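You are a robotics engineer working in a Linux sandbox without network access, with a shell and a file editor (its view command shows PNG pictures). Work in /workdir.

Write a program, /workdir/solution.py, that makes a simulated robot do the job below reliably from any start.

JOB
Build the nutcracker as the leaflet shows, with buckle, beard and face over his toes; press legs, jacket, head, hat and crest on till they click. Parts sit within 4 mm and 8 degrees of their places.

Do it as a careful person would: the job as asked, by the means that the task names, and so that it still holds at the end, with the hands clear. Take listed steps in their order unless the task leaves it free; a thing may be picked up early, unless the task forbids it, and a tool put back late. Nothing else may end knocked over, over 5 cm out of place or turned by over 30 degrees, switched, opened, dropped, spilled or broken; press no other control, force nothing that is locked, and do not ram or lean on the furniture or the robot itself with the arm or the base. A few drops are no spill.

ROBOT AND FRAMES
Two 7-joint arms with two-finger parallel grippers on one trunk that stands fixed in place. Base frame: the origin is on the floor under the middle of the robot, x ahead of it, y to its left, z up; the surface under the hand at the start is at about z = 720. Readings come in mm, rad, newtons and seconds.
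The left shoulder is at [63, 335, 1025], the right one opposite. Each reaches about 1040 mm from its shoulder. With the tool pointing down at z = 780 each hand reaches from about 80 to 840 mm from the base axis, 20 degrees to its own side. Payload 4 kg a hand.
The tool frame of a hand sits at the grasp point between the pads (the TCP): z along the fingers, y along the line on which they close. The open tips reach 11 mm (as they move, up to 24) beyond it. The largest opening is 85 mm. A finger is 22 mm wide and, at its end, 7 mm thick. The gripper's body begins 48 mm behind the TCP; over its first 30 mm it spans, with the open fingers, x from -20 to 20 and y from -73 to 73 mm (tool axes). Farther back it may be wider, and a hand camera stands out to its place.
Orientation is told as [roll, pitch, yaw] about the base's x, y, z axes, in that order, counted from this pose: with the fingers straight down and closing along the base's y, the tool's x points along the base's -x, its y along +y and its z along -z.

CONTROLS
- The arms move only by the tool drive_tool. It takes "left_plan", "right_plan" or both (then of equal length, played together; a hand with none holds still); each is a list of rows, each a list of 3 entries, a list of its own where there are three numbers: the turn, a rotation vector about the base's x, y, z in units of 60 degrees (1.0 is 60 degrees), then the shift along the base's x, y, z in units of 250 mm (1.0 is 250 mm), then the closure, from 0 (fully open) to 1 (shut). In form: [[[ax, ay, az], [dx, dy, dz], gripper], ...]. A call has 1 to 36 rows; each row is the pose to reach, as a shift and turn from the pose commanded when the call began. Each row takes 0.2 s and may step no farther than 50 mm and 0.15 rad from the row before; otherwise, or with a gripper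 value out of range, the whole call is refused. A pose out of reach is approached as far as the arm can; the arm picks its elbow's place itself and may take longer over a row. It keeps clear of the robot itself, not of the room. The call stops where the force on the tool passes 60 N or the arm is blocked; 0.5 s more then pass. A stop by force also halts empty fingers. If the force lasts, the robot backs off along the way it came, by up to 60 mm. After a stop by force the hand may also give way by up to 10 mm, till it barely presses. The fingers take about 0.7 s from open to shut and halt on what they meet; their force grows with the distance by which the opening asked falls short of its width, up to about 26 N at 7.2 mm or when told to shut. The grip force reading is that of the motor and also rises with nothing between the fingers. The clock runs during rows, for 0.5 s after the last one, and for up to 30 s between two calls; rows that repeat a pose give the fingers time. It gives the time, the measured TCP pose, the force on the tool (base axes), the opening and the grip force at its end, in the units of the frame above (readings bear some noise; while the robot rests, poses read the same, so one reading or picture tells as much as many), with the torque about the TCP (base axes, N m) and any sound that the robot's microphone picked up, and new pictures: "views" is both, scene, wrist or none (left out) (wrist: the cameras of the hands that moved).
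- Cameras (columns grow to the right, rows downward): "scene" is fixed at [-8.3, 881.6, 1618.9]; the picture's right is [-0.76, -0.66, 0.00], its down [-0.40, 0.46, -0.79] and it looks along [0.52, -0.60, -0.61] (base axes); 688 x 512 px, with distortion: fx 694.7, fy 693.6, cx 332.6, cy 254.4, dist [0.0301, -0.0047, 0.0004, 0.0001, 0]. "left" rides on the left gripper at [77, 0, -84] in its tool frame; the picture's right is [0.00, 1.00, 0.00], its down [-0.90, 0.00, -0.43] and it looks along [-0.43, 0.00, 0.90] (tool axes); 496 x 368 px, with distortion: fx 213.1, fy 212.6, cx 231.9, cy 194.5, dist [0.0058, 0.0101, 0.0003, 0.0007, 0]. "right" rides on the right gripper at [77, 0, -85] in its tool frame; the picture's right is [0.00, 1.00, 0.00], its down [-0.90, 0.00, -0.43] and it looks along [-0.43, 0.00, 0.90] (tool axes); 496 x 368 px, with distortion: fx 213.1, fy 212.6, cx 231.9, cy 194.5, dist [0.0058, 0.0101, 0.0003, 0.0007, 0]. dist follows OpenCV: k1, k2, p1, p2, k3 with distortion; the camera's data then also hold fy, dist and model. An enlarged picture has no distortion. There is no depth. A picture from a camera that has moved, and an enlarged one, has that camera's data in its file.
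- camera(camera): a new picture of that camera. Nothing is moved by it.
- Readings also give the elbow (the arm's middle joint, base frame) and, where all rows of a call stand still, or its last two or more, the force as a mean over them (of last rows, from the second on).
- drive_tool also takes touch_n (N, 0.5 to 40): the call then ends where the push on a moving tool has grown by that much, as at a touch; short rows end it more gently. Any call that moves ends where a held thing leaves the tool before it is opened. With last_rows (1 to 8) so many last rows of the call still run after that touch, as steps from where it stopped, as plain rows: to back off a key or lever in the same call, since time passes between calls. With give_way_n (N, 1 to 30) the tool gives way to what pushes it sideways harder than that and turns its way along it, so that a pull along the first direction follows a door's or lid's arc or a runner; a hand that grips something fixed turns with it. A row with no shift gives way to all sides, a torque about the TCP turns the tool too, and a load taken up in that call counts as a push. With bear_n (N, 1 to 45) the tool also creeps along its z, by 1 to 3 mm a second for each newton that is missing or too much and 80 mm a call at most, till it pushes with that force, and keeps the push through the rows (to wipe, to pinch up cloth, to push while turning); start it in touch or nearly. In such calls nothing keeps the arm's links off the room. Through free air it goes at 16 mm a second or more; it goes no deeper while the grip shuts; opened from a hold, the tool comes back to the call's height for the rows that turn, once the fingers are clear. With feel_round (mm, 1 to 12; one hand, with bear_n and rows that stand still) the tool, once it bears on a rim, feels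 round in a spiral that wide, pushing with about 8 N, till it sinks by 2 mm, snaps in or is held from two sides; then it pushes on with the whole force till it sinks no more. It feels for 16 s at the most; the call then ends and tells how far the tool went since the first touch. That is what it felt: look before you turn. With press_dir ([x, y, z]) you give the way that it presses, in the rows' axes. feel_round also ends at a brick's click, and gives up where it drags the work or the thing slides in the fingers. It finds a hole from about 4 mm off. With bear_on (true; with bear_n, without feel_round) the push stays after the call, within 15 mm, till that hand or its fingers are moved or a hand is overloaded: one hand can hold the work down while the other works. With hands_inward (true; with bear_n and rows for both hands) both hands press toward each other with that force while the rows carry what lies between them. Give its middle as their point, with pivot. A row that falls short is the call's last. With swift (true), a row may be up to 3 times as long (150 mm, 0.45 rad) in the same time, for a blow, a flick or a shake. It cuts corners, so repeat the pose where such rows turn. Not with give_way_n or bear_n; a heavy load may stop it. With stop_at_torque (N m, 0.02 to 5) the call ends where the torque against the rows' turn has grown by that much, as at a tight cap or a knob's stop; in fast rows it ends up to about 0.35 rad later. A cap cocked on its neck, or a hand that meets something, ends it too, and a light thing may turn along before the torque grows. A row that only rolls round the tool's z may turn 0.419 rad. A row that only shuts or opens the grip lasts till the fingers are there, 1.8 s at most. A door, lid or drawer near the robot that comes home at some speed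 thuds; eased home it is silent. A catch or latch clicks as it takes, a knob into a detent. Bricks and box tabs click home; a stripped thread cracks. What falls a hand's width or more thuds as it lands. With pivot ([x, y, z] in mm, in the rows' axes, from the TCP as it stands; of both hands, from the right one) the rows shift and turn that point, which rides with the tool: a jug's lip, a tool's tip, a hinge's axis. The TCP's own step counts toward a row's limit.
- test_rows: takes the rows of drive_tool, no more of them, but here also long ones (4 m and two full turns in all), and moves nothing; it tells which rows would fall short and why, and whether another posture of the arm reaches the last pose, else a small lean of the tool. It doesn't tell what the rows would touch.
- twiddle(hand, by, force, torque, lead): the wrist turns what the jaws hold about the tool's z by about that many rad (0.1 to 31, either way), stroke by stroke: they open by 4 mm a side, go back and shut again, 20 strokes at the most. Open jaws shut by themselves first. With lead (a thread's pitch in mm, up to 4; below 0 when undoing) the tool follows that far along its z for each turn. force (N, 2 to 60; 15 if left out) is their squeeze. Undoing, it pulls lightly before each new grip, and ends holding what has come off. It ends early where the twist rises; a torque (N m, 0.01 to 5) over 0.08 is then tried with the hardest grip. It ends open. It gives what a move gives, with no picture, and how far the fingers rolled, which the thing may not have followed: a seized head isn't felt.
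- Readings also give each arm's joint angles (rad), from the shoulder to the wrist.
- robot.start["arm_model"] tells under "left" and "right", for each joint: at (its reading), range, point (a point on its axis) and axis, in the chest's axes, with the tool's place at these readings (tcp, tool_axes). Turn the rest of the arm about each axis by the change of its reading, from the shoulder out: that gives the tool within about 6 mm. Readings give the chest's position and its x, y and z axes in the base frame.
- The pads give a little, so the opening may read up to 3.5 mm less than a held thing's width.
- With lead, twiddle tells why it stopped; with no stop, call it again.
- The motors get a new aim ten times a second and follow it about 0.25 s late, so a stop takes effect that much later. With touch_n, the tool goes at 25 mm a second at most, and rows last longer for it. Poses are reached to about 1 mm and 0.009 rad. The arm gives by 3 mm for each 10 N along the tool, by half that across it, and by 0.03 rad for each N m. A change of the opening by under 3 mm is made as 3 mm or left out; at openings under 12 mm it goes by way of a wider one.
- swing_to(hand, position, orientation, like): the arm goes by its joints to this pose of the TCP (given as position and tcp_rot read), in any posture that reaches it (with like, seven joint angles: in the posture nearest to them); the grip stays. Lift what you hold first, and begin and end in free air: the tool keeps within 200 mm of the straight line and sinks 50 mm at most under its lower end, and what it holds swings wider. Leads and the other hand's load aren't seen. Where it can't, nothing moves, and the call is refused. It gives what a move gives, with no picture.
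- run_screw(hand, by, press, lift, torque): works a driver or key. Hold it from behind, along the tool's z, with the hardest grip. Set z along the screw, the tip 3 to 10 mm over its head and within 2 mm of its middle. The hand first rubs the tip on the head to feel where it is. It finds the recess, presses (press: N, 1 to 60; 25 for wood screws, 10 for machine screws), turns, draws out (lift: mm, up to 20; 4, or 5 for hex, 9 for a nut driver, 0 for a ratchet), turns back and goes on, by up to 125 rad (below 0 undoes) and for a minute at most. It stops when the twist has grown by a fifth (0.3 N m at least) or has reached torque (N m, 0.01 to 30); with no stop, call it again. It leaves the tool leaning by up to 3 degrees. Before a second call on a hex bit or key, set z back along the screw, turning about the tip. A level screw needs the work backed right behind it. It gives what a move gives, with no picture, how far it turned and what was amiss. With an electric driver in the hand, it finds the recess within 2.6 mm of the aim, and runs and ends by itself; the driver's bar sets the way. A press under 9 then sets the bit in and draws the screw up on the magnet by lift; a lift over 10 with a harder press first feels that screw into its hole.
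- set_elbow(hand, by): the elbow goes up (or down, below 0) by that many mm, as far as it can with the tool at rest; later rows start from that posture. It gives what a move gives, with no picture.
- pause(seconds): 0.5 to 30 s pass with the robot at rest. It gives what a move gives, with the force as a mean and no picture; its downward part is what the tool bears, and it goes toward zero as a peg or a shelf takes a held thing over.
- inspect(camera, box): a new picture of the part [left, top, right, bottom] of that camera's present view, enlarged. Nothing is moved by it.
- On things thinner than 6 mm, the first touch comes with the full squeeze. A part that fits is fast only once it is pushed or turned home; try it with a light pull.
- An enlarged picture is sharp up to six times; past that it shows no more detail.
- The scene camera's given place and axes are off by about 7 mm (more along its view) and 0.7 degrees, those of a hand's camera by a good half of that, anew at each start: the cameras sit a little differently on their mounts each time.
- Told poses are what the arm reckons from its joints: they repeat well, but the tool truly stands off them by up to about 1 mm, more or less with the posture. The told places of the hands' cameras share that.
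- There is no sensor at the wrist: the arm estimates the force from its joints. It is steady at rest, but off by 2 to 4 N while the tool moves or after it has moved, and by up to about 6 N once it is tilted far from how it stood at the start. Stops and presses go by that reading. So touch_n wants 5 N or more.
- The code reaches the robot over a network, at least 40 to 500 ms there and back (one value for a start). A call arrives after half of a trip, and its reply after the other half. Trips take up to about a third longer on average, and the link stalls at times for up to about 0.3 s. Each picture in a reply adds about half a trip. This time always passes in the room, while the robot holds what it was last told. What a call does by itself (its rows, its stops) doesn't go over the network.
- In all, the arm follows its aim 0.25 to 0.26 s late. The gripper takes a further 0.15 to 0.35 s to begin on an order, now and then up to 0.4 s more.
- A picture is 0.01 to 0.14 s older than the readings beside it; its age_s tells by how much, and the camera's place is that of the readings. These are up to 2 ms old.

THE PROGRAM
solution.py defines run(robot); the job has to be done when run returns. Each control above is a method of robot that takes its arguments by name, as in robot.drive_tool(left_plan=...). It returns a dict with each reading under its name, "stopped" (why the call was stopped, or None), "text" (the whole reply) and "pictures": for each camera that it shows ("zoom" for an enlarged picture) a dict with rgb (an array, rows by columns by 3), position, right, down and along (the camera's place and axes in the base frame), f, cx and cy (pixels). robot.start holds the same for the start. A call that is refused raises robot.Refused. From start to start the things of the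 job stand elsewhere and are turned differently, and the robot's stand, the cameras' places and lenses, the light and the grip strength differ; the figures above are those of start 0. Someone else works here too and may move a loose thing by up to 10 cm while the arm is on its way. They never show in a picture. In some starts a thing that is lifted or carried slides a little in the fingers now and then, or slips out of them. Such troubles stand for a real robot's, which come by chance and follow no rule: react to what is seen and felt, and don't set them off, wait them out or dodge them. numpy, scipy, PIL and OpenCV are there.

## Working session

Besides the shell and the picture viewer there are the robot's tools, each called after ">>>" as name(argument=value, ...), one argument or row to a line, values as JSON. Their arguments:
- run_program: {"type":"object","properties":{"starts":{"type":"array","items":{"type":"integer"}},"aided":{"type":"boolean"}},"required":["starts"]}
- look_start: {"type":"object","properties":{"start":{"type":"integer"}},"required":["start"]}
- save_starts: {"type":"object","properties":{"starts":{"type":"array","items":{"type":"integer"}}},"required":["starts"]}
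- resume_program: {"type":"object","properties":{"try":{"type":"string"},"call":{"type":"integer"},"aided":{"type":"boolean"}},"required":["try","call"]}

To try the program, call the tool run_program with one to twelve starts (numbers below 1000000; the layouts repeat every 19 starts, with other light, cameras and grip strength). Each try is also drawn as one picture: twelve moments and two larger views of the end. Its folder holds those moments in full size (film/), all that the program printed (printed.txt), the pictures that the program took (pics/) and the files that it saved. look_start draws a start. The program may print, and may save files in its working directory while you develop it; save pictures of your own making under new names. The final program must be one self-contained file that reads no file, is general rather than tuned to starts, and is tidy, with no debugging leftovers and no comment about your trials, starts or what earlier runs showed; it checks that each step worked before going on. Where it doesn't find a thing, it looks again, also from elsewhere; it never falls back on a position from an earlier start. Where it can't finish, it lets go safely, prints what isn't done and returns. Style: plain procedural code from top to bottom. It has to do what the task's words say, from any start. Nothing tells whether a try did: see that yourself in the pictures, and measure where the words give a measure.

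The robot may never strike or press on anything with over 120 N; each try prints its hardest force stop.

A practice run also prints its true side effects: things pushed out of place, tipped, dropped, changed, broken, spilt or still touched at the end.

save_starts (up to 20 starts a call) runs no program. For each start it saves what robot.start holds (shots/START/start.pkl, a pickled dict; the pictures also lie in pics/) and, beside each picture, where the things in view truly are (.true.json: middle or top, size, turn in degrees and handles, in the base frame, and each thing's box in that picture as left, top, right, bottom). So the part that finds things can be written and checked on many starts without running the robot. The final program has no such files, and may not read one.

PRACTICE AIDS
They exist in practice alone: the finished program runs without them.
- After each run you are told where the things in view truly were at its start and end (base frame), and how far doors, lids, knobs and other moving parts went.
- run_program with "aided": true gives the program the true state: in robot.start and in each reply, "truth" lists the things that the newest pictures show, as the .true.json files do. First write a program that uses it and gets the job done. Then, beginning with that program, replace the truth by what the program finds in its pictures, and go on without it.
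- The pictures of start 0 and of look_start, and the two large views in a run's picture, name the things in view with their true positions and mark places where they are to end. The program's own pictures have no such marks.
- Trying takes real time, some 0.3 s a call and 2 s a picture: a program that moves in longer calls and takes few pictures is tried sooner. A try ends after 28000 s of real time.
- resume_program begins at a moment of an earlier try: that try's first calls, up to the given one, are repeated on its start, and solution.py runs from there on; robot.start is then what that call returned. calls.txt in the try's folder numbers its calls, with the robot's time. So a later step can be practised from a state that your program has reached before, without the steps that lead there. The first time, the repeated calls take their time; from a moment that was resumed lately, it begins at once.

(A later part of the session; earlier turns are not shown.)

```bash
cd /workdir && cat src/d_look.py
```

```text
# ---------------------------------------------------------------- looking for things

SURE, LIKELY = 0.75, 0.62
ALIKE = {'leg': 1, 'hat': 1, 'crest': 1, 'staff': 1, 'skirt': 90}       # degrees after which a part looks the same
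ROLL_STEP = {'leg': 360, 'hat': 360, 'crest': 360, 'staff': 360, 'skirt': 30, 'jacket': 22.5, 'head': 30, 'arm': 45}
TELLTALE = {'plinth': ('green', 30), 'leg': ('gold', 6), 'skirt': ('red', 15), 'belt': ('gold', 4), 'jacket': ('red', 20),
            'arm': ('red', 9), 'head': ('skin', 13), 'hat': ('blue', 15), 'crest': ('gold', 6),
            'staff': ('gold', 7)}       # a colour and the size of its patch
ON_BOARD = {'leg 1': shift(60, -85, 21), 'leg 2': shift(60, -25, 21), 'belt': shift(-45, 5, 21),
            'staff': shift(-40, -55, 5), 'arm 1': shift(33.3, 75, 110) @ turn('y', 3),
            'arm 2': shift(-33.3, 75, 110) @ turn('z', 180) @ turn('y', 3)}
LOOSE = ['hat', 'jacket', 'skirt', 'head', 'crest']


def blockers(hand, pose, point, radius, without):
    """The solids of the hand, its load and the other things that could stand between its camera and the point."""
    gap = reading(hand, 'finger_gap')
    normals = np.repeat(np.eye(3), 2, 0) * np.tile([-1, 1], 3)[:, None]
    solids = [np.c_[normals, box * np.tile([-1, 1], 3)] for box in hand_boxes(gap)[:5]]
    solids = moved_solids(solids, pose) + moved_solids(solids[:3], pose @ np.diag([1, -1, 1, 1]))
    eye = apply(pose, hand.mount[:3, 3])
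    line = np.linspace(eye, point, 30)
    for name, where in JOB.poses.items():
        model, where = model_of(name), pose @ hand.hold if name == hand.load else where
        if name not in without and norm(line - apply(where, model.middle)).min() < model.radius + radius:
            solids += moved_solids(model.solids, where)
    return solids


def snap(hand, points=None, margin=0, without=()):
    """A picture from the hand's camera, enlarged to the points and so many mm round them."""
    lens = hand.lens
    lens.pose = tool(hand) @ hand.mount @ hand.eye_error
    middle = half = lens.size / 2
    if points is not None:
        pixels, local = project(lens, points)
        extent = np.ptp(pixels, axis=0) + 2 * margin * lens.f / max(local[:, 2].min(), 50)
        half = half * np.clip(max(extent / lens.size), 1 / 6, 1)
        middle = np.clip((pixels.min(0) + pixels.max(0)) / 2, half, lens.size - half)
    reply = JOB.robot.inspect(camera=hand.name, box=np.r_[middle - half, middle + half].round().astype(int).tolist())
    view = view_of(reply['pictures']['zoom'], hand.eye_error, hand.gain)
    if points is not None:
        view.blockers = blockers(hand, tool(hand), points.mean(0), norm(np.ptp(points, axis=0)) / 2, without)
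    return view


def ray(view, pixels):
    return np.concatenate([(pixels - view.centre) / view.f, np.ones_like(pixels[..., :1])], -1) @ view.pose[:3, :3].T


def at_height(view, pixels, height):
    rays = ray(view, pixels)
    return view.pose[:3, 3] + rays * (height - view.pose[2, 3]) / np.minimum(rays[..., 2:], -1e-3)


def support(name, point):
    """The height of what a loose thing would rest on at this point."""
    for base, half, height in (('board', (85, 115), 21), ('plinth', (65, 47), 24)):
        if name in STEPS and base in JOB.poses:
            if (np.abs(apply(inverse(JOB.poses[base]), point)[:2]) < half).all():
                return JOB.table + height
    return JOB.table


def resting_poses(name):
    """Every way in which the thing can rest on the plane z = 0 about the origin."""
    kind = kind_of(name)
    if kind == 'leaflet':
        return [turn('z', yaw) for yaw in range(-130, -49, 4)]
    step = 5 if kind in ('board', 'plinth', 'staff') else 10
    standing = [] if kind in ('arm', 'staff') else [0] if ALIKE.get(kind) == 1 else range(0, ALIKE.get(kind, 360), step)
    rolls = np.arange(0, 360 if kind != 'skirt' else 90, ROLL_STEP[kind]) if kind in ROLL_STEP else []
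    return [turn('z', yaw) for yaw in standing] + [turn('z', yaw) @ pose for pose in [lying(kind, roll) for roll in rolls]
                                                   for yaw in range(0, 360, step if len(rolls) < 4 else 15)]


def nearest_alike(name, pose, old, view):
    """Of the poses in which the part looks the same in this view, the one turned least from the old one."""
    step = 1 if faceless(name, apply(inverse(pose), view.pose[:3, 3])) else ALIKE.get(kind_of(name), 360)
    offset = old[:3, :3].T @ pose[:3, :3]
    angle = np.degrees(np.arctan2(offset[0, 1] - offset[1, 0], offset[0, 0] + offset[1, 1]))
    return pose @ turn('z', step * round(angle / step))


def about(point, rotation):
    return shift(point) @ rotation @ shift(-point)


def rest_slack(name):
    lean = {'arm': 2.5, 'staff': 1.5, 'leg': 0.6}.get(kind_of(name), 0.3)
    return 5, 5, 1.0 if lean > 1 else 0.3, lean, lean, 8


def patches(name, view):
    """Pixels at which the thing's telltale colour stands out on the table, the strongest first."""
    colour, size = TELLTALE[kind_of(name)]
    pixels = np.float32(np.dstack(np.meshgrid(*map(np.arange, view.size))))
    ground = at_height(view, pixels, JOB.table + 20)
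    weight = np.float32((np.abs(ground[..., :2] - [735, 50]) < [255, 750]).all(-1))
    for other, pose in sorted(JOB.poses.items(), key=lambda item: item[0] != 'board'):
        if other not in (name, 'plinth') and all(other != hand.load for hand in HANDS.values()):
            outline, local = project(view, apply(pose, model_of(other).corners))
            if local[:, 2].min() > 20:
                hull = cv2.convexHull(np.int32(outline.round()))
                fade = (0.4 if colour in ('gold', 'skin') else 1) if other == 'board' else 0
                cv2.fillConvexPoly(weight, hull, fade)
                cv2.polylines(weight, [hull], True, fade, 5)
    spread = size / pixel_size(view, at_height(view, view.centre, JOB.table))
    like = view.like[..., COLOURS.index(colour)] * (ramp(view.rgb.max(2), 70, 170) if colour in ('gold', 'skin') else 1)
    strength = cv2.GaussianBlur(like * weight, (0, 0), spread) - cv2.GaussianBlur(like * (weight > 0), (0, 0), 3 * spread)
    peaks = np.argwhere((strength == maximum_filter(strength, int(4 * spread) + 3)) & (strength > 0.03))
    return np.float64(sorted(peaks, key=lambda peak: -strength[tuple(peak)])).reshape(-1, 2)[:6, ::-1]


def leads(name, model, view):
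    """The poses of the thing that best agree with a wide picture, each with its rough score."""
    rests = resting_poses(name)
    if kind_of(name) not in TELLTALE:
        spots = np.array([[750, y, JOB.table] for y in range(-600, 601, 200)])
        return [best_shifts(model, view, [shift(spot) @ pose for pose in rests], (200, 110, 0), 10)[0]
                for spot in spots[in_picture(view, spots)]]
    colour, size = TELLTALE[kind_of(name)]
    rests = rests[::1 + len(rests) // 150]
    marks = [apply(pose, model_of(name).skin[model_of(name).colour == COLOURS.index(colour)].mean(0)) for pose in rests]
    found = []
    for pixel in patches(name, view):
        floor = support(name, at_height(view, pixel, JOB.table + 30))
        guesses = [shift(at_height(view, pixel, floor + mark[2]) - mark) @ pose for pose, mark in zip(rests, marks)]
        found.append(best_shifts(model, view, guesses, (10 + size, 10 + size, 0), 2 + size / 10)[0])
    return found


def find(name, overviews):
    """Looks closely at the best leads in these (hand, picture) pairs. Tells whether the thing is there."""
    riders = {'plinth': JOB.placed, 'board': ON_BOARD}.get(name, {})
    model, rests = with_riders(name, riders), resting_poses(name)
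    ranked = sorted(((score, pose, hand) for hand, view in overviews for pose, score in leads(name, model, view)),
                    key=lambda lead: -lead[0])
    best, size = Bag(quality=0), model_of(name).radius
    for score, pose, hand in ranked[:4]:
        if best.quality > SURE and score < 0.9 * ranked[0][0]:
            break
        view = snap(hand, apply(pose, model.corners), 15 + size / 5, without=[name, *riders])
        hub = model_of(name).middle * UP
        under = shift(*apply(pose, hub)[:2], support(name, apply(pose, hub)))
        guesses = [pose] + [under @ rest for rest in rests if size < 100]
        fit = locate(model, view, guesses, (8 + size / 10, 8 + size / 10, 0), 1 + size / 40,
                     rest_slack(name) if size < 100 else (10, 10, 2, 0.3, 0.3, 8), tries=6)
        best = max(best, fit, key=lambda option: option.quality)
    if best.quality > LIKELY:
        set_pose(name, best.pose)
    return best.quality > LIKELY


def with_riders(name, riders):
    """One model of a thing and all that sits on it."""
    return merged([(model_of(name), np.eye(4))] + [(model_of(rider), place) for rider, place in riders.items()])


def overview(hand, y, x=575, tilt=28):
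    """A wide picture of the table from above its near edge, or None where the hand can't get there."""
    pose = shift(x, y, 1025) @ turn('y', -tilt) @ turn('z', 180) @ DOWN
    if hand.load is None:
        hand.opening = 85
    if clearance(hand, pose[None], 85, obstacles(hand.load), hand.load is not None)[0] > 15 and travel(hand, pose):
        return snap(hand)


def search_for(name):
    """Looks for the thing all over the table, from one place after another."""
    last = JOB.poses.get(name, np.eye(4))[1, 3]
    stands = [(hand, y * hand.side, x, tilt) for hand in HANDS.values()
              for y, x, tilt in ((300, 575, 28), (80, 540, 30), (440, 650, 28), (200, 650, 18))]
    for hand, y, x, tilt in sorted(stands, key=lambda stand: abs(stand[1] - last) + 2 * stand[2] + 300 * bool(stand[0].load)):
        view = overview(hand, y, x, tilt)
        if view and find(name, [(hand, view)]):
            return
    raise GiveUp(f'the {name} is nowhere to be seen')


def balance(hand, view):
    """Takes the camera's colour cast from the grey of the table."""
    spots = np.mgrid[580:900:8, -500:600:8, :1].reshape(3, -1).T + JOB.table * UP
    colours = sample(view.rgb, project(view, spots[in_picture(view, spots)])[0])
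    grey = colours[(np.ptp(colours, axis=1) < 0.3 * colours.max(1)) & (colours.max(1) > 30)]
    hand.gain = np.median(grey / grey.mean(1, keepdims=True), axis=0) ** 0.85
    view.like = likeness(view.rgb / hand.gain)


def survey(names):
    views = [(hand, overview(hand, 300 * hand.side)) for hand in HANDS.values()]
    views = [(hand, view) for hand, view in views if view]
    for hand, view in views:
        balance(hand, view)
    for name in names:
        if not find(name, views):
            search_for(name)
            return survey(names[names.index(name) + 1:])
        if name == 'board':
            JOB.poses.update({part: JOB.poses['board'] @ place for part, place in ON_BOARD.items()})


def viewpoints(hand, point, distance):
    """Tool poses whose camera has the point at this distance, clear of the fingers."""
    out = point - hand.shoulder
    outward = np.degrees(np.arctan2(out[1], out[0]))
    spot = apply(hand.mount, distance * unit(np.array([0, -0.12, 1])))
    return np.array([shift(point) @ turn('z', outward + side) @ turn('y', -tilt) @ turn('z', roll) @ DOWN @ shift(-spot)
                     for side, tilt in [(0, 0), (0, 20), (0, 40), (-50, 25), (50, 25), (-30, 45), (30, 45)]
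                     for roll in range(0, 360, 20)])


def solve_eye(hand, shots, marks):
    """Fits the camera's true seat on the hand, and the plinth's place, to where its marks were seen."""
    start = JOB.poses['plinth']

    def unpack(x):
        return frame(spin(x[3:6] / 500), x[:3]), start @ frame(spin(x[9] / 100 * UP), x[6:9])

    def misses(x):
        eye_error, plinth = unpack(x)
        out = [x[:6] / 5, [plinth[2, 3] - JOB.table]]
        for view, pixels in shots:
            view.pose = view.told @ eye_error
            seen, local = project(view, apply(plinth, marks))
            out.append(((seen - pixels) * local[:, 2:] / view.f / 0.3).ravel())
        return np.concatenate(out)

    result = least_squares(misses, np.zeros(10), loss='soft_l1')
    hand.eye_error, plinth = unpack(result.x)
    set_pose('plinth', plinth)
    return np.abs(result.fun[7:]).mean() * 0.3


def calibrate(hand):
    """Measures how the camera truly sits on the hand, from pictures of the plinth taken from different sides."""
    model = MODELS['plinth']
    marks = np.array([[x, y, 23] for x in (-65, 65) for y in (-47, 47)] + [[0, 0, 36]])
    shots, tried = [], []
    for distance in (250, 200, 260, 190, 230, 210, 250, 200, 240, 220, 200, 250):
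        plinth = JOB.poses['plinth']
        centre = apply(plinth, 24 * UP)
        poses = viewpoints(hand, centre, distance)
        looks = unit(centre - (poses @ hand.mount)[:, :3, 3])
        cost = effort(hand, poses) + 4 * ramp(-looks[:, 2], 0.8, 0.6)
        for earlier, look in tried:
            cost += 2 * ramp(np.sum(poses[:, :3, :3] * earlier[:3, :3], (1, 2)), 1.5, 3) + ramp(looks @ look, 0.75, 1)
        cost += 0.2 * ramp(np.sum(poses[:, :3, :3] * tool(hand)[:3, :3], (1, 2)), 3, -1)
        cost[(clearance(hand, poses, 85, obstacles()) < 30) | (above_table(poses, hand_boxes(85)) < 100)] = np.inf
        best = cost.argmin()
        tried.append((poses[best], looks[best]))
        if np.isinf(cost[best]) or not travel(hand, poses[best]):
            continue
        view = snap(hand, apply(plinth, model.corners), 16, without=['plinth'])
        guesses = [plinth @ turn('z', yaw) for yaw in (-4, 0, 4)]
        fit = locate(model, view, guesses, (15, 15, 9), 3, (10, 10, 10, 2, 2, 5), np.eye(3))
        if fit.quality < LIKELY:
            search_for('plinth')
            shots = []
            continue
        pose = refine(model, fit.pose, view, np.eye(3), np.array([10, 10, 10, 3, 3, 3]), 1)
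        shots.append((view, project(view, apply(pose, marks))[0]))
        if solve_eye(hand, shots, marks) > 0.7:
            shots = shots[-1:]
            solve_eye(hand, shots, marks)
        if len(shots) == 5:
            return JOB.poses['plinth'][2, 3]
    raise GiveUp(f'the {hand.name} camera could not be measured in')


def faceless(name, eye):
    """Whether this is the head and an eye at this point of its frame sees only hair, which doesn't tell its turn."""
    return name == 'head' and unit(eye - 25 * UP)[1] > 0.25


def look_in_the_face(hand):
    """Measures the head from its front. Tells whether it is about where it was thought to be."""
    pose = JOB.poses['head']
    poses = viewpoints(hand, apply(pose, 25 * UP), 220)
    eyes = apply(inverse(pose), (poses @ hand.mount)[:, :3, 3])
    cost = effort(hand, poses) + 3 * norm(unit(eyes - 25 * UP) - unit(np.array([0, -1, 1.2])))
    cost += 0.3 * ramp(np.sum(poses[:, :3, :3] * tool(hand)[:3, :3], (1, 2)), 3, -1)
    cost[clearance(hand, poses, hand.opening, obstacles()) < 25] = np.inf
    for i in np.argsort(cost)[:6]:
        if np.isfinite(cost[i]) and not faceless('head', eyes[i]) and travel(hand, poses[i]):
            return look_at_part(hand, 'head', True)
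    return True


def look_at_part(hand, name, thorough):
    """Measures a resting part from where the hand stands. Tells whether it is about where it was thought to be."""
    model, old = model_of(name), JOB.poses[name]
    middle = apply(old, model.middle * UP)
    span = 12 if thorough else 6
    view = snap(hand, apply(old, model.corners), span + 3, without=[name])
    guesses = [about(middle, turn('z', yaw)) @ old for yaw in (0, -6, 6)]
    fit = locate(model, view, guesses, (span, span, 0), 1.5, rest_slack(name))
    if thorough and (name in LOOSE + ['belt'] or old[2, 2] < 0.7 or fit.quality < SURE):
        under = shift(middle[0], middle[1], support(name, middle))
        others = [under @ pose for pose in resting_poses(name) if (pose[2, 2] > 0.7) == (old[2, 2] > 0.7) or fit.quality < SURE]
        fit = locate(model, view, guesses + others, (span, span, 0), 2, rest_slack(name), tries=6)
    if fit.quality > LIKELY:
        JOB.poses[name] = nearest_alike(name, fit.pose, old, view)
    return fit.quality > LIKELY


def look_at_load(hand, lean=0):
    """Measures how the part sits in the fingers. Tells whether it could be made out there.

    It may be as it was, or have slid down or swung about the pads, or have shifted in any way: the simplest of these
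    that explains the picture is taken.
    """
    if not still_held(hand):
        return False
    name, now = hand.load, tool(hand)
    model, old, axes = model_of(name), now @ hand.hold, now[:3, :3]
    view = snap(hand, apply(old, model.corners), 12, without=[name])
    pads = now @ shift(0, 0, tip(reading(hand, 'finger_gap')) - 12)
    sinking = unit(axes[:, 1] * axes[2, 1] - UP)

    def swung(axis, degrees):
        return pads @ turn(axis, degrees) @ inverse(pads)

    steady = [swung('x', lean * share) @ old for share in ((1, 0.7, 0.35, 0) if lean else (0,))]
    slid = [shift(far * sinking) @ swung('y', swing) @ pose for pose in steady[::2]
            for far in (0, 2, 4, 6, 8, 11, 14, 18, -3, -6) for swing in sorted(range(-32, 33, 4), key=abs)]
    shifted = [swung('y', swing) @ swung(axis, degrees) @ old for swing in range(-40, 41, 10)
               for axis in 'xz' for degrees in (-20, -10, 0, 10, 20)]
    shifted += [old @ turn('z', roll) for roll in (-20, -12, -6, 6, 12, 20)]
    best = Bag(quality=0)
    for guesses, span, slack in ((steady, 0, (0.5, 0.5, 0.4, 2 if lean else 0.5, 0.4, 0.7)),
                                 (slid, 0, (1, 0.7, 1.2, 2 if lean else 1, 2.5, 1)), (shifted, 1, (4, 2, 4, 5, 6, 5))):
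        if best.quality < 0.86:
            fit = locate(model, view, guesses, np.array([12, 3, 12]) * span, 1.5, slack, axes, keep=len(steady))
            best = fit if fit.quality > best.quality + 0.06 else best
    if best.quality > LIKELY:
        hand.hold = inverse(now) @ nearest_alike(name, best.pose, old, view)
    return best.quality > LIKELY


def still_held(hand):
    return reading(hand, 'finger_gap') > 4
```

```bash
cd /workdir && cat src/e_plan.py
```

```text
# ---------------------------------------------------------------- planning grips

def grip_lines(point, widest, headings=(0,), dislike=0.0, slant=0, lean=0):
    """Ways to close the fingers about a point of a part; heading 0 closes along its y.

    A slant tips the closing line toward the part's axis. So does a lean, but the part then rights itself in the grip.
    """
    return [Bag(pose=turn('z', heading * bool(slant)) @ shift(point) @ turn('z', heading * (not slant)) @ turn('x', slant)
                @ DOWN, widest=widest, dislike=dislike, lean=lean, skew=11 if slant % 90 else 3.5) for heading in headings]


def round_from(least):
    """Headings at least so many degrees off the part's front and back."""
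    return [heading for heading in range(0, 360, 15) if least <= heading % 180 <= 180 - least]


SQUARE = (0, 90, 180, 270)
GRIP_LINES = {
    'leg': grip_lines((0, 0, 58), 27),
    'skirt': grip_lines((0, 0, 41), 19, SQUARE) + grip_lines((0, 0, 14), 59, round_from(0), 0.8),
    'belt': grip_lines((0, 0, 8), 53, round_from(30)),
    'jacket': (grip_lines((0, 0, 48), 57, round_from(60)) + grip_lines((0, 0, 54), 68, (0, 180), 0.5)
               + grip_lines((0, 0, 74), 15, SQUARE, 0.8) + grip_lines((0, -25, 29), 59, range(0, 360, 30), 1, 90)
               + grip_lines((0, 25, 29), 59, range(0, 360, 30), 1, -90)),
    'arm': sum((grip_lines((7.7, 0, -1), 23, (0, 180), abs(lean) / 8, lean=lean) for lean in (0, -8, 8, -16, 16)), []),
    'head': grip_lines((0, 0, 30), 49, round_from(30)),
    'hat': grip_lines((0, 0, 30), 57),
    'crest': (grip_lines((0, 0, 18), 20) + grip_lines((0, 0, 14), 29, dislike=1.5, slant=90)
              + sum((grip_lines((0, 0, 14), 33, dislike=2.5, slant=slant) for slant in (-60, -40, -20, 20, 40, 60)), [])),
    'staff': (grip_lines((0, 0, 100), 10) + grip_lines((0, 0, 70), 10, dislike=0.2)
              + grip_lines((0, 0, 161), 19, dislike=1.5)),
}
TILTS = [0] + [side * tilt for tilt in (12, 25, 38, 50, 63, 76, 90, 110, 130) for side in (1, -1)]
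PAD_SPOTS = [(0, 16, 0), (0, 10, 0.25), (0, 7, 0.5), (0, 5, 0.8), (6, 5, 1.1), (-6, 5, 1.1), (0, 3, 1.8)]     # aside, deep, dislike
FITS_EVERY = {'leg': 15, 'hat': 15, 'crest': 15, 'staff': 15, 'skirt': 180}       # degrees
SPARE = 14


def pinch(points):
    """What the pads would meet, from points about the finger tips: its width, its middle, and by how far the two
    touches miss each other. None if a small error in placing the pads would change the width."""
    edge = np.maximum(np.abs(points[:, 0]) - 11, np.abs(points[:, 2] + 19) - 19)
    if not (edge < -2).any() or np.ptp(points[edge < 2, 1]) - np.ptp(points[edge < -2, 1]) > 3:
        return None
    points = points[edge < 0]
    low, high = points[:, 1].min(), points[:, 1].max()
    one, other = points[points[:, 1] < low + 0.4, ::2], points[points[:, 1] > high - 0.4, ::2]
    return Bag(width=high - low, middle=(high + low) / 2, skew=cKDTree(one).query(other)[0].min())


def blindness(kind, eye):
    """How badly a camera at this point of the part's frame can tell the part's pose."""
    model = MODELS[kind]
    points, normals = [values[::1 + len(values) // 200] for values in (model.skin, model.normal)]
    points = points[np.sum(unit(eye - points) * normals, 1) > 0.3]
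    heights = points[~hidden(model.solids, points, eye), 2]
    return 2 * ramp(np.ptp(heights) / np.ptp(model.skin[:, 2]), 0.6, 0.3) + 0.5 * faceless(kind, eye)


def grips_of(kind):
    """All grips of a part: tool poses in the part's frame, with widths and dislikes."""
    if kind not in JOB.grips:
        firm = build(SHAPES[kind][kind == 'head':], 1.2)       # the pads don't bear on the head's hair
        points, rows = np.float32(np.vstack([firm.skin, firm.edge[firm.sharp]])), []
        for line, tilt, (aside, deep, shallow) in product(GRIP_LINES[kind], TILTS, PAD_SPOTS):
            tips = turn('y', tilt) @ shift(aside, 0, deep)
            met = pinch(apply(inverse(line.pose @ tips), points))
            if met and met.width < line.widest and met.skew < line.skew and (deep == 10 or not line.lean):
                pose = line.pose @ turn('x', -line.lean) @ tips @ shift(0, met.middle, -tip(met.width))
                if box_distance(pose[None], hand_boxes(met.width)[2:], points[::3])[0] > 1:
                    blind = blindness(kind, apply(pose, HANDS['left'].mount[:3, 3]))
                    rows.append((pose, met.width, line.dislike + shallow + blind, line.lean))
        JOB.grips[kind] = Bag(**dict(zip(('pose', 'width', 'dislike', 'lean'), map(np.array, zip(*rows)))))
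    return JOB.grips[kind]


def turned_copies(name, pose):
    return [pose @ turn('z', yaw) for yaw in range(0, 360, FITS_EVERY.get(kind_of(name), 360))]


def table_top():
    """The part of the table that is known to be there: all that lies between the things on it."""
    feet = np.vstack([apply(pose, model_of(name).corners)[:, :2] for name, pose in JOB.poses.items()])
    return Delaunay(feet[ConvexHull(feet).vertices])


def free_spots(name, cloud):
    """A few roomy places on the table, among the things that stood there."""
    spots = np.mgrid[570:780:25, -500:550:25, :1].reshape(3, -1).T + JOB.table * UP
    for side in ((30, 0), (-30, 0), (0, 30), (0, -30)):
        spots = spots[JOB.top.find_simplex(spots[:, :2] + side) >= 0]
    room = cloud.tree.query(spots + 20 * UP)[0]
    worth = np.minimum(room, 120) - norm(spots - JOB.poses[name][:3, 3]) / 12 - np.abs(spots[:, 0] - 650) / 10
    chosen = []
    for i in np.argsort(-worth):
        if room[i] > 62 and len(chosen) < 5 and all(norm(spots[i] - other) > 80 for other in chosen):
            chosen.append(spots[i])
    return chosen


def halts(name, cloud, resting):
    """Poses in which the part could be put down on the way, to be taken anew."""
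    kind = kind_of(name)
    rests = [] if kind in ('arm', 'staff') else [np.eye(4)]
    if resting[2, 2] < 0.7:
        level = turn('z', -np.degrees(np.arctan2(resting[1, 2], resting[0, 2]))) @ resting
        rests.append(lying(kind, np.degrees(np.arctan2(level[2, 1], -level[2, 0]))))
    return [shift(spot) @ turn('z', yaw) @ rest for spot in free_spots(name, cloud) for rest in rests
            for yaw in range(0, 360, 15)]


def tightness(hand, pose, width, cloud):
    """How cramped it is to take or leave a part at this tool pose; endless where the hand doesn't fit."""
    room = clearance(hand, np.array([pose, shift(25 * UP) @ pose]), width, cloud).min()
    if room > 1:
        backed = np.array([pose @ shift(0, 0, -far) for far in (0, 30, 60)])
        room = min(room, clearance(hand, backed, min(width + SPARE, 85), cloud).min())
    return 1.5 * ramp(room, 12, 1) ** 2 if room > 1 else np.inf


def plan(name, goals, holder=None):
    """The first move of the easiest chain of at most three that takes the part to one of the goals.

    A move takes the part with one hand and leaves it at a goal or on a free spot of the table. With a holder, the
    first move goes on with the grip that this hand has.
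    """
    grips, cloud, hands = grips_of(kind_of(name)), obstacles(name), list(HANDS.values())
    count = len(grips.pose)
    poses, widths = np.vstack([grips.pose] * 2), np.tile(grips.width, 2)
    dislikes, owners = np.tile(grips.dislike, 2) + 4, np.repeat([0, 1], count)
    starts = turned_copies(name, JOB.poses[name])
    if holder:
        poses, widths = np.vstack([poses, inverse(holder.hold)[None]]), np.r_[widths, holder.width]
        dislikes, owners, starts = np.r_[dislikes, np.inf], np.r_[owners, hands.index(holder)], []
    stations, cost, checked = [], np.zeros((0, len(poses))), np.zeros((0, len(poses)), bool)
    boxes = np.array([hand_boxes(width + extra) for extra in (0, SPARE) for width in np.minimum(widths, 85 - extra)])
    for with_halts in (False, True):
        added = halts(name, cloud, JOB.poses[name]) if with_halts else goals + starts
        rows = np.zeros((len(added), len(poses)))
        for row, station in zip(rows, added):
            tools = station @ poses
            row[(above_table(np.vstack([tools] * 2), boxes).reshape(2, -1) < 1.3).any(0)] = np.inf
            for i, hand in enumerate(hands):
                wanted = (owners == i) & (row == 0)
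                row[wanted] = effort(hand, tools[wanted]) + 0.1 * with_halts
                if not with_halts and len(starts) and any(station is start for start in starts):
                    row[wanted] += 0.25 * ramp(np.sum(tools[wanted, :3, :3] * tool(hand)[:3, :3], (1, 2)), 3, 2.8)
        stations += added
        cost, checked = np.vstack([cost, rows]), np.vstack([checked, np.isinf(rows)])
        while chain := cheapest_chain(cost, dislikes, len(goals), len(starts), 3 if with_halts else 1):
            unchecked = [(station, grip, rivals) for station, grip, rivals in chain if not checked[station, grip]]
            if not unchecked:
                grip, end = chain[0][1], chain[0 if holder else 1][0]
                return Bag(hand=hands[owners[grip]], width=widths[grip], lean=grips.lean[grip % count],
                           grasp=stations[chain[0][0]] @ poses[grip], end=stations[end],
                           goal=end if end < len(goals) else None)
            for station, grip, rivals in unchecked:
                order = np.argsort(np.where(checked[station], np.inf, cost[station] + rivals))
                for other in {grip, *order[:25 if with_halts else 8]}:
                    if not checked[station, other]:
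                        cost[station, other] += tightness(hands[owners[other]], stations[station] @ poses[other],
                                                          widths[other], cloud)
                        checked[station, other] = True
    return None


def cheapest_chain(cost, dislikes, goals, starts, moves):
    """The (station, grip, cost of each grip otherwise) at each taking and leaving along the cheapest chain.

    Rows of cost are stations: goals, starts, then halts. Columns are grips; with no starts the last is in hand.
    """
    to_go = np.r_[np.zeros(goals), np.full(len(cost) - goals, np.inf)]
    stages = []
    for _ in range(moves):
        leaving = cost + to_go[:, None]
        carrying = leaving.min(0)
        taking = cost + (carrying + dislikes)
        stages.append((leaving.argmin(0), taking.argmin(1), carrying + dislikes))
        best = taking.min(1)
        to_go = np.r_[np.zeros(goals), np.full(starts, np.inf), best[goals + starts:]]
    if np.isinf(best[goals:goals + starts].min() if starts else carrying[-1]):
        return []
    chain, station = [], goals + best[goals:goals + starts].argmin() if starts else None
    for leave, take, onward in stages[::-1]:
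        grip, so_far = len(dislikes) - 1, np.full(len(dislikes), np.inf)
        if station is not None:
            grip, so_far = take[station], cost[station] + dislikes
            chain.append((station, grip, onward))
        station = leave[grip]
        chain.append((station, grip, so_far))
        if station < goals:
            return chain
```

```bash
cd /workdir && cat src/f_steps.py; cat dev/wrap.py; cat dev/resume_hook.py; cat dev/lg.sh
```

```text
# ---------------------------------------------------------------- the steps of the leaflet

LEG_PLACES = [shift(14.5, 0, 24), shift(-14.5, 0, 24)]
ARM_PLACES = [shift(32.8, 0, 189), shift(-32.8, 0, 189) @ turn('z', 180)]
STEPS = {       # part: its places on the plinth, what carries it, how far it slides on, whether it clicks
    'leg 1': (LEG_PLACES, ['plinth'], 13, True),
    'leg 2': (LEG_PLACES, ['plinth'], 13, True),
    'skirt': ([shift(0, 0, 92)], ['leg 1', 'leg 2'], 11, False),
    'belt': ([shift(0, 0, 120)], ['skirt'], 23, False),
    'jacket': ([shift(0, 0, 131)], ['skirt', 'belt'], 12, True),
    'arm 1': (ARM_PLACES, ['jacket'], 12.5, False),
    'arm 2': (ARM_PLACES, ['jacket'], 12.5, False),
    'head': ([shift(0, 0, 197)], ['jacket'], 11, True),
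    'hat': ([shift(0, 0, 239)], ['head'], 11, True),
    'crest': ([shift(0, 0, 279)], ['hat'], 9, True),
    'staff': ([shift(-47, -28, 5)], ['plinth'], 19, False),
}


def backed_off(hand, pose):
    """The two poses by which the open hand comes to this one, the farther first."""
    return within_reach(hand, pose @ shift(0, 0, -65)), pose @ shift(0, 0, -28)


def let_go(hand, rest):
    """Opens the fingers, leaving the part at this pose, and draws back along them."""
    JOB.poses[hand.load], hand.load = rest, None
    fingers(hand, min(hand.width + SPARE, 85))
    far, near = backed_off(hand, tool(hand))
    drive(hand, [*between(tool(hand), near, step=10), *between(near, far), far])


def lose(hand):
    """The part has left the fingers: waits for it to come to rest and finds it again."""
    name, fell_from = hand.load, tool(hand) @ hand.hold
    print(f'The {name} slipped out of the {hand.name} hand.')
    hand.load = None
    fingers(hand, 85)
    JOB.reply = JOB.robot.pause(seconds=2)
    if apart(fell_from, JOB.poses[name])[0] > 150 or not look_at_part(hand, name, True):
        JOB.poses[name] = shift(*fell_from[:2, 3], JOB.table)
        search_for(name)


def take(name, move):
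    """Grips the part and lifts it. Returns early, to have the move planned anew, where things aren't as planned."""
    hand, model = move.hand, model_of(name)
    middle = shift(model.middle * UP)
    grip, planned = inverse(JOB.poses[name]) @ move.grasp, JOB.poses[name]
    hand.opening = min(move.width + SPARE, 85)
    if faceless(name, apply(grip, hand.mount[:3, 3])) and not look_in_the_face(hand):
        return search_for(name)
    far, near = backed_off(hand, move.grasp)
    if not travel(hand, far, then=[near, move.grasp, shift(28 * UP) @ move.grasp]):
        JOB.shunned.append((hand, move.grasp))
        return
    if not look_at_part(hand, name, True):
        return search_for(name)
    moved, swung = apart(JOB.poses[name] @ middle, planned @ middle)
    grasp = JOB.poses[name] @ grip
    if moved > 8 or swung > 8 or np.isinf(tightness(hand, grasp, move.width, obstacles(name)) + effort(hand, grasp)):
        return
    seen, near = JOB.poses[name], backed_off(hand, grasp)[1]
    if not drive(hand, [*between(tool(hand), near, step=5), *between(near, grasp, step=4), grasp], touch_n=10):
        JOB.shunned.append((hand, grasp))
    elif look_at_part(hand, name, False) and apart(JOB.poses[name] @ middle, seen @ middle)[0] < 3:
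        settle(hand, JOB.poses[name] @ grip)
        if move.width - 7 < fingers(hand, 0) < move.width + 4:
            return lift(hand, name, grip, move.lean)
        fingers(hand, min(move.width + SPARE, 85))
        JOB.shunned.append((hand, grasp))
    drive(hand, [*between(tool(hand), near, step=10), *between(near, far), far])


def lift(hand, name, grip, lean):
    hand.load, hand.width = name, float(reading(hand, 'finger_gap'))
    hand.hold = inverse(tool(hand)) @ JOB.poses[name]
    hand.hold[1, 3] = inverse(grip)[1, 3] + (hand.hold[1, :3] - inverse(grip)[1, :3]) @ -grip[:3, 3]
    slide(hand, shift(28 * UP) @ tool(hand), step=6)
    if not look_at_load(hand, lean) and not still_held(hand):
        lose(hand)


def set_down(hand, rest):
    """Puts the held part down on the table."""
    name = hand.load
    pose = rest @ inverse(hand.hold)
    if not travel(hand, shift(25 * UP) @ pose, then=[pose]):
        return JOB.shunned.append((hand, pose))
    look_at_load(hand)
    moved, swung = apart(rest @ inverse(hand.hold), pose)
    if still_held(hand) and moved < 4 and swung < 4:
        pose = rest @ inverse(hand.hold)
        slide(hand, shift(8 * UP) @ pose)
        slide(hand, shift(-1.5 * UP) @ pose, step=2, touch_n=7)
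        let_go(hand, rest)


def lookout(hand, hover, carriers):
    """A pose near the hover from which the camera sees the top of the carriers well."""
    points = np.vstack([apply(JOB.poses[name], model_of(name).skin[::10]) for name in carriers])
    target = hover @ hand.hold
    points = points[np.argsort(norm(points - target[:3, 3]))[:80]]
    aside = unit(hover[:3, 0] * [1, 1, 0] + 1e-3 * hover[:3, 2])
    poses = [within_reach(hand, shift(up * UP - across * aside) @ hover @ shift(0, 0, -back))
             for up in (0, 30, 60, 90) for across in (0, 35, 70) for back in (0, 50)]
    rooms = clearance(hand, np.array(poses), hand.width, obstacles(hand.load), True)
    costs = []
    for pose, room in zip(poses, rooms):
        hand.lens.pose = pose @ hand.mount
        eye = hand.lens.pose[:3, 3]
        others = [name for name in JOB.poses if name != hand.load]
        covered = hidden(blockers(hand, pose, points.mean(0), 30, others), points, eye) | ~in_picture(hand.lens, points)
        steep = unit(eye - points.mean(0))[2]
        costs.append(3 * covered.mean() + norm(eye - points.mean(0)) / 250 - steep + apart(pose, hover)[0] / 400
                     + 10 * (room < 12 and pose is not poses[0]) + 10 * (not in_reach(posture(hand, pose))))
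    return poses[np.argmin(costs)]


def measure_figure(hand, place, carriers):
    """Measures the figure, then the parts that carry this place. Gives the place's pose, or None if they have gone."""
    plinth, whole = JOB.poses['plinth'], with_riders('plinth', JOB.placed)
    part = merged([(model_of(name), JOB.placed.get(name, np.eye(4))) for name in carriers])
    view = snap(hand, apply(plinth, part.corners), 25, without=['plinth', *JOB.placed])
    guesses = [plinth @ turn('z', yaw) for yaw in (0, -4, 4)]
    fit = locate(whole, view, guesses, (9, 9, 0), 1.5, (4, 4, 0.7, 0.15, 0.15, 2))
    if fit.quality < LIKELY:
        return None
    set_pose('plinth', fit.pose)
    view.blockers = blockers(hand, tool(hand), apply(fit.pose, part.middle), 40, carriers)
    return refine(part, fit.pose, view, np.eye(3), np.array([0.7, 0.7, 0.4, 0.3, 0.3, 1]), 1.2) @ place


def press(hand, force, rows):
    drive(hand, rows, bear_n=force, press_dir=[0, 0, -1])


def put_on(hand, name, place):
    """Slides the held part onto its place and presses it home. Gives 'home', 'blocked' or None."""
    _, carriers, depth, clicks = STEPS[name]
    seat = JOB.poses['plinth'] @ place @ inverse(hand.hold)
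    rise = shift((depth + 7) * UP)
    if not travel(hand, lookout(hand, rise @ seat, carriers), then=[rise @ seat, seat]):
        return JOB.shunned.append((hand, seat))
    target = measure_figure(hand, place, carriers)
    if target is None:
        return search_for('plinth')
    seat = target @ inverse(hand.hold)
    if not travel(hand, rise @ seat, then=[seat]):
        return JOB.shunned.append((hand, seat))
    look_at_load(hand)
    moved, swung = apart(target @ inverse(hand.hold), seat)
    if not still_held(hand) or moved > 4 or swung > 4:
        return None
    seat = target @ inverse(hand.hold)
    mouth = apply(hand.hold, np.array([-13.3, 0, -12]) if kind_of(name) == 'arm' else np.zeros(3))
    settle(hand, shift((depth + 4) * UP) @ seat, mouth)

    def to_go():
        return tool(hand)[2, 3] - seat[2, 3]

    heard = JOB.clicks
    slide(hand, shift(-(to_go() + 1) * UP) @ tool(hand), step=2.5, touch_n=8)
    if to_go() > 4:
        start = tool(hand)
        wiggle = [shift(1.5 * np.cos(a), 1.5 * np.sin(a), 0) @ about(apply(start, mouth), turn('z', 4 * np.sin(a / 2))) @ start
                  for a in np.arange(1, 13) * np.pi / 3]
        press(hand, 9, wiggle + [start] * 2)
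    for force in (22, 32, 42) if clicks and to_go() <= 4 else ():
        if JOB.clicks == heard:
            press(hand, force, [tool(hand)] * 8)
    if not still_held(hand):
        return None
    if JOB.clicks == heard and (clicks or to_go() > 4):
        slide(hand, rise @ seat, step=6)
        return 'blocked'
    let_go(hand, target)
    return 'home'


def sits_right(hand, name, place):
    """Looks whether the part is within a few mm and degrees of its place; notes where it is if not."""
    model, wanted = model_of(name), JOB.poses['plinth'] @ place
    view = snap(hand, apply(wanted, model.corners), 12, without=[name])
    fit = locate(model, view, [shift(4 * UP) @ wanted], (4.5, 4.5, 7.5), 1.5, (3, 3, 2, 1.5, 1.5, 4), np.eye(3))
    JOB.poses[name] = nearest_alike(name, fit.pose, wanted, view)
    middle = shift(model.middle * UP)
    off, askew = apart(JOB.poses[name] @ middle, wanted @ middle)
    return fit.quality > LIKELY and off < 3.5 and askew < 7


def fit_part(name):
    """Takes the part to its place, by as many moves and tries as that needs."""
    places = [place for place in STEPS[name][0] if all(apart(place, taken)[0] > 1 for taken in JOB.placed.values())]
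    options = [(place, copy) for place in places for copy in turned_copies(name, place)]
    JOB.shunned = []
    for _ in range(30):
        hand = next((hand for hand in HANDS.values() if hand.load), None)
        if hand and not still_held(hand):
            lose(hand)
            continue
        move = plan(name, [JOB.poses['plinth'] @ copy for _, copy in options], hand)
        if move is None:
            raise GiveUp(f'no grip takes the {name} to its place')
        if hand is None:
            take(name, move)
        elif move.goal is None:
            set_down(hand, move.end)
        else:
            place, copy = options[move.goal]
            outcome = put_on(hand, name, copy)
            if outcome == 'blocked' and name == 'skirt':
                hand.hold = hand.hold @ turn('z', 90)       # its two holes can't be seen from above
            if outcome == 'home' and sits_right(hand, name, copy):
                JOB.placed[name] = place
                JOB.poses[name] = JOB.poses['plinth'] @ place
                return
    raise GiveUp(f'the {name} would not go on')


def get_bearings():
    survey(['leaflet', 'board', 'plinth'])
    JOB.table = np.mean([calibrate(hand) for hand in list(HANDS.values())[::-1]])
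    survey(['leaflet', 'board', *LOOSE])
    JOB.top = table_top()


def run(robot):
    begin(robot)
    try:
        get_bearings()
        for name in STEPS:
            if name not in JOB.placed:
                fit_part(name)
        print('The nutcracker is built.')
    except GiveUp as reason:
        print(f'Stopped: {reason}. Not done: {", ".join(name for name in STEPS if name not in JOB.placed)}.')
    for hand in HANDS.values():
        park(hand)


# ================= development only: logging =================
import pickle as _pk, time as _tm, os as _os, sys as _sys
np.set_printoptions(precision=1, suppress=True, linewidth=200)
_N = Bag(call=0, pic=0, fit=0, depth=0, t0=_tm.process_time())
def _d(T):
    if T[2, 2] > 0.7: r = Rot.from_matrix(T[:3, :3]).as_euler('xyz', degrees=True)
    else: r = Rot.from_matrix(T[:3, :3]).as_euler('ZYZ', degrees=True)
    return f"{T[:3, 3]}{'' if T[2, 2] > 0.7 else 'zyz'}{r}"
def _log(*a): print(f"[{_N.call} t{JOB.reply.get('time', 0):.0f} c{_tm.process_time() - _N.t0:.0f}]" + ' ' * _N.depth, *a, flush=True)
class _Rec:
    def __init__(self, robot): self.r = robot; self.start = robot.start; self.Refused = robot.Refused
    def __getattr__(self, k):
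        def call(**kw):
            _N.call += 1
            try: r = getattr(self.r, k)(**kw)
            except self.Refused as e:
                _log('REFUSED', k, e); raise
            if k == 'inspect':
                _N.pic += 1
                _pk.dump(r['pictures']['zoom'], open(f'p{_N.pic:03d}.pkl', 'wb'))
                _N.truth = r.get('truth')
                if _N.truth is not None: _pk.dump(r['truth'], open(f't{_N.pic:03d}.pkl', 'wb'))
            elif k == 'test_rows':
                if 'every row is in reach' not in r['text']: _log('test:', r['text'][:260].replace('\n', ' / '))
            else:
                h = kw.get('hand') or ('right' if 'right_plan' in kw else 'left')
                ex = [l for l in r['text'].split('\n') if l and not l.startswith(('left_', 'right_', 'chest', 'time', 'left joints', 'right joints', 'truth'))]
                o = {a: b for a, b in kw.items() if 'plan' not in a and a not in ('press_dir', 'swift')}
                _log('.', k[:5], h[0], len(kw.get(h + '_plan', [])), o or '', np.array(r[h + '_position']), 'F', np.array(r[h + '_force']), 'gap', r[h + '_finger_gap'], 'j', np.array(r[h + '_joint angles']), ex or '')
            return r
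        return call
def _trace(name, show):
    f = globals()[name]
    def g(*a, **k):
        if show is None: _log('>', name, *[x.name if hasattr(x, 'side') else x for x in a if isinstance(x, (str, bool, int, float)) or hasattr(x, 'side')])
        _N.depth += 1
        try: r = f(*a, **k)
        finally: _N.depth -= 1
        if show is not None: _log('=', name, show(r, *a, **k))
        elif r is not None: _log('<', name, r)
        return r
    globals()[name] = g
def _overlay(model, pose, view):
    im = (255 * (view.rgb / 255) ** 0.8).astype(np.uint8)
    for u, v in project(view, apply(pose, visible(model, pose, view, 900).edge))[0]: cv2.circle(im, (int(u + .5), int(v + .5)), 0, (0, 255, 0), 1)
    return im
_WORD = dict(leaflet='leaflet', board='board', plinth='plinth', leg='leg', skirt='skirt', belt='belt', jacket='jacket', arm='arm', head='head', hat='tall hat', crest='crest', staff='staff')
def _err(kind, pose):
    kind = kind.rstrip('+')
    if not getattr(_N, 'truth', None) or kind not in _WORD: return ''
    c = apply(pose, MODELS[kind].middle)
    ts = [t for t in _N.truth if t['name'].endswith(_WORD[kind])]
    if not ts: return 'ERR unseen'
    t = min(ts, key=lambda t: norm(c - t['centre']))
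    yaw = (np.degrees(np.arctan2(pose[1, 0], pose[0, 0])) - t['yaw'] + 180) % 360 - 180
    step = ALIKE.get(kind, 360); yaw = (yaw + step / 2) % step - step / 2
    return f"ERR {c - t['centre']} yaw {yaw:.0f} tilt {np.degrees(np.arccos(pose[2, 2].clip(-1, 1))):.0f}/{t['tilt']}"
def _show_locate(r, model, view, guesses, *a, **k):
    _N.fit += 1; e = evidence(model, r.pose, view)
    kind = getattr(model, 'tag', None) or next((n for n, m in MODELS.items() if m is model), 'figure')
    im = _overlay(model, r.pose, view); cv2.putText(im, f'{_N.fit} p{_N.pic} {kind} {r.quality:.2f}', (4, 18), 0, 0.6, (255, 255, 0), 2)
    cv2.imwrite(f'f{_N.fit:03d}.jpg', im[..., ::-1])
    _pk.dump((kind, dict(JOB.placed), _N.pic, view.pose, view.blockers, view.gain if hasattr(view, 'gain') else None, guesses, a, k, r), open(f'f{_N.fit:03d}.pkl', 'wb'))
    return f'f{_N.fit} p{_N.pic} {kind} q{r.quality:.2f} e{e[0] / e[1]:.2f} c{e[2] / e[3]:.2f} n{len(guesses)} {_d(r.pose)} {_err(kind, r.pose)}'
_with_riders = with_riders
def with_riders(name, riders):
    m = _with_riders(name, riders); m.tag = name + '+'; return m
_view_of = view_of
def view_of(picture, eye_error, gain):
    v = _view_of(picture, eye_error, gain); v.gain = gain; return v
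_trace('locate', _show_locate)
_trace('solve_eye', lambda r, hand, shots, marks: f"{len(shots)} res {r:.2f} eye {hand.eye_error[:3, 3]} {np.degrees(rotvec(hand.eye_error[:3, :3])).round(2).tolist()} plinth {_d(JOB.poses['plinth'])}")
_trace('plan', lambda r, name, goals, holder=None: r and f"{name} {r.hand.name} w{r.width:.1f} lean{r.lean} tilt {np.degrees(np.arccos(-r.grasp[2, 2].clip(-1, 1))):.0f} at {r.grasp[:3, 3]} goal {r.goal} end {_d(r.end)}")
_trace('look_at_load', lambda r, hand, lean=0: f"{r} hold {_d(DOWN @ hand.hold)}")
_trace('measure_figure', lambda r, *a: r is not None and _d(r))
_trace('travel', lambda r, hand, goal, *a, **k: f"{r} {hand.name}")
for _n in 'fit_part take set_down put_on lose search_for find calibrate park sits_right look_at_part'.split(): _trace(_n, None)
_fit_part = fit_part
def fit_part(name):
    _pk.dump((_N.call, {k: v for k, v in vars(JOB).items() if k not in ('robot', 'reply', 'grips', 'shunned')}, {h: {k: v for k, v in vars(x).items() if k != 'lens'} for h, x in HANDS.items()}), open(f"state_{name.replace(' ', '')}.pkl", 'wb'))
    return _fit_part(name)
_run = _main = run
def run(robot):
    _stdout = _sys.stdout
    _sys.stdout = open('log.txt', 'w')
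    try:
        if _os.path.exists('/workdir/dev/hook.py'):
            exec(open('/workdir/dev/hook.py').read(), globals())
        _run(_Rec(robot))
    finally:
        _sys.stdout.close(); _sys.stdout = _stdout
        print(''.join(l for l in open('log.txt') if not l.startswith('['))[-600:])
def _run(robot):
    call, job, hands = _pk.load(open(STATE,'rb'))
    _N.call = call
    r = robot.pause(seconds=0.5)
    r = dict(r, pictures={n: robot.camera(camera=n)['pictures'][n] for n in ('left','right')})
    robot.start = r
    _begin = globals()['begin']
    def begin(robot):
        _begin(robot); vars(JOB).update(job)
        for h in hands: vars(HANDS[h]).update(hands[h])
    globals()['begin'] = begin
    globals()['get_bearings'] = lambda: None
    _main(robot)
#!/bin/bash
# lg.sh run_start pattern_from pattern_to : compact log
f=$(ls -d /workdir/runs/$(printf %03d ${1%_*})_start${1#*_})/log.txt
sed -n "/$2/,/${3:-ZZZZ}/p" $f | grep -v '= travel True' | sed -E 's/\[ +/[/g; s/ +/ /g; s/ c[0-9]+\]/]/; s/= locate //; s/\. drive /./' | sed -E 's/ j \[[^]]*\]//' | grep -v '[<>] look_at_part' | cut -c1-${W:-230}
```

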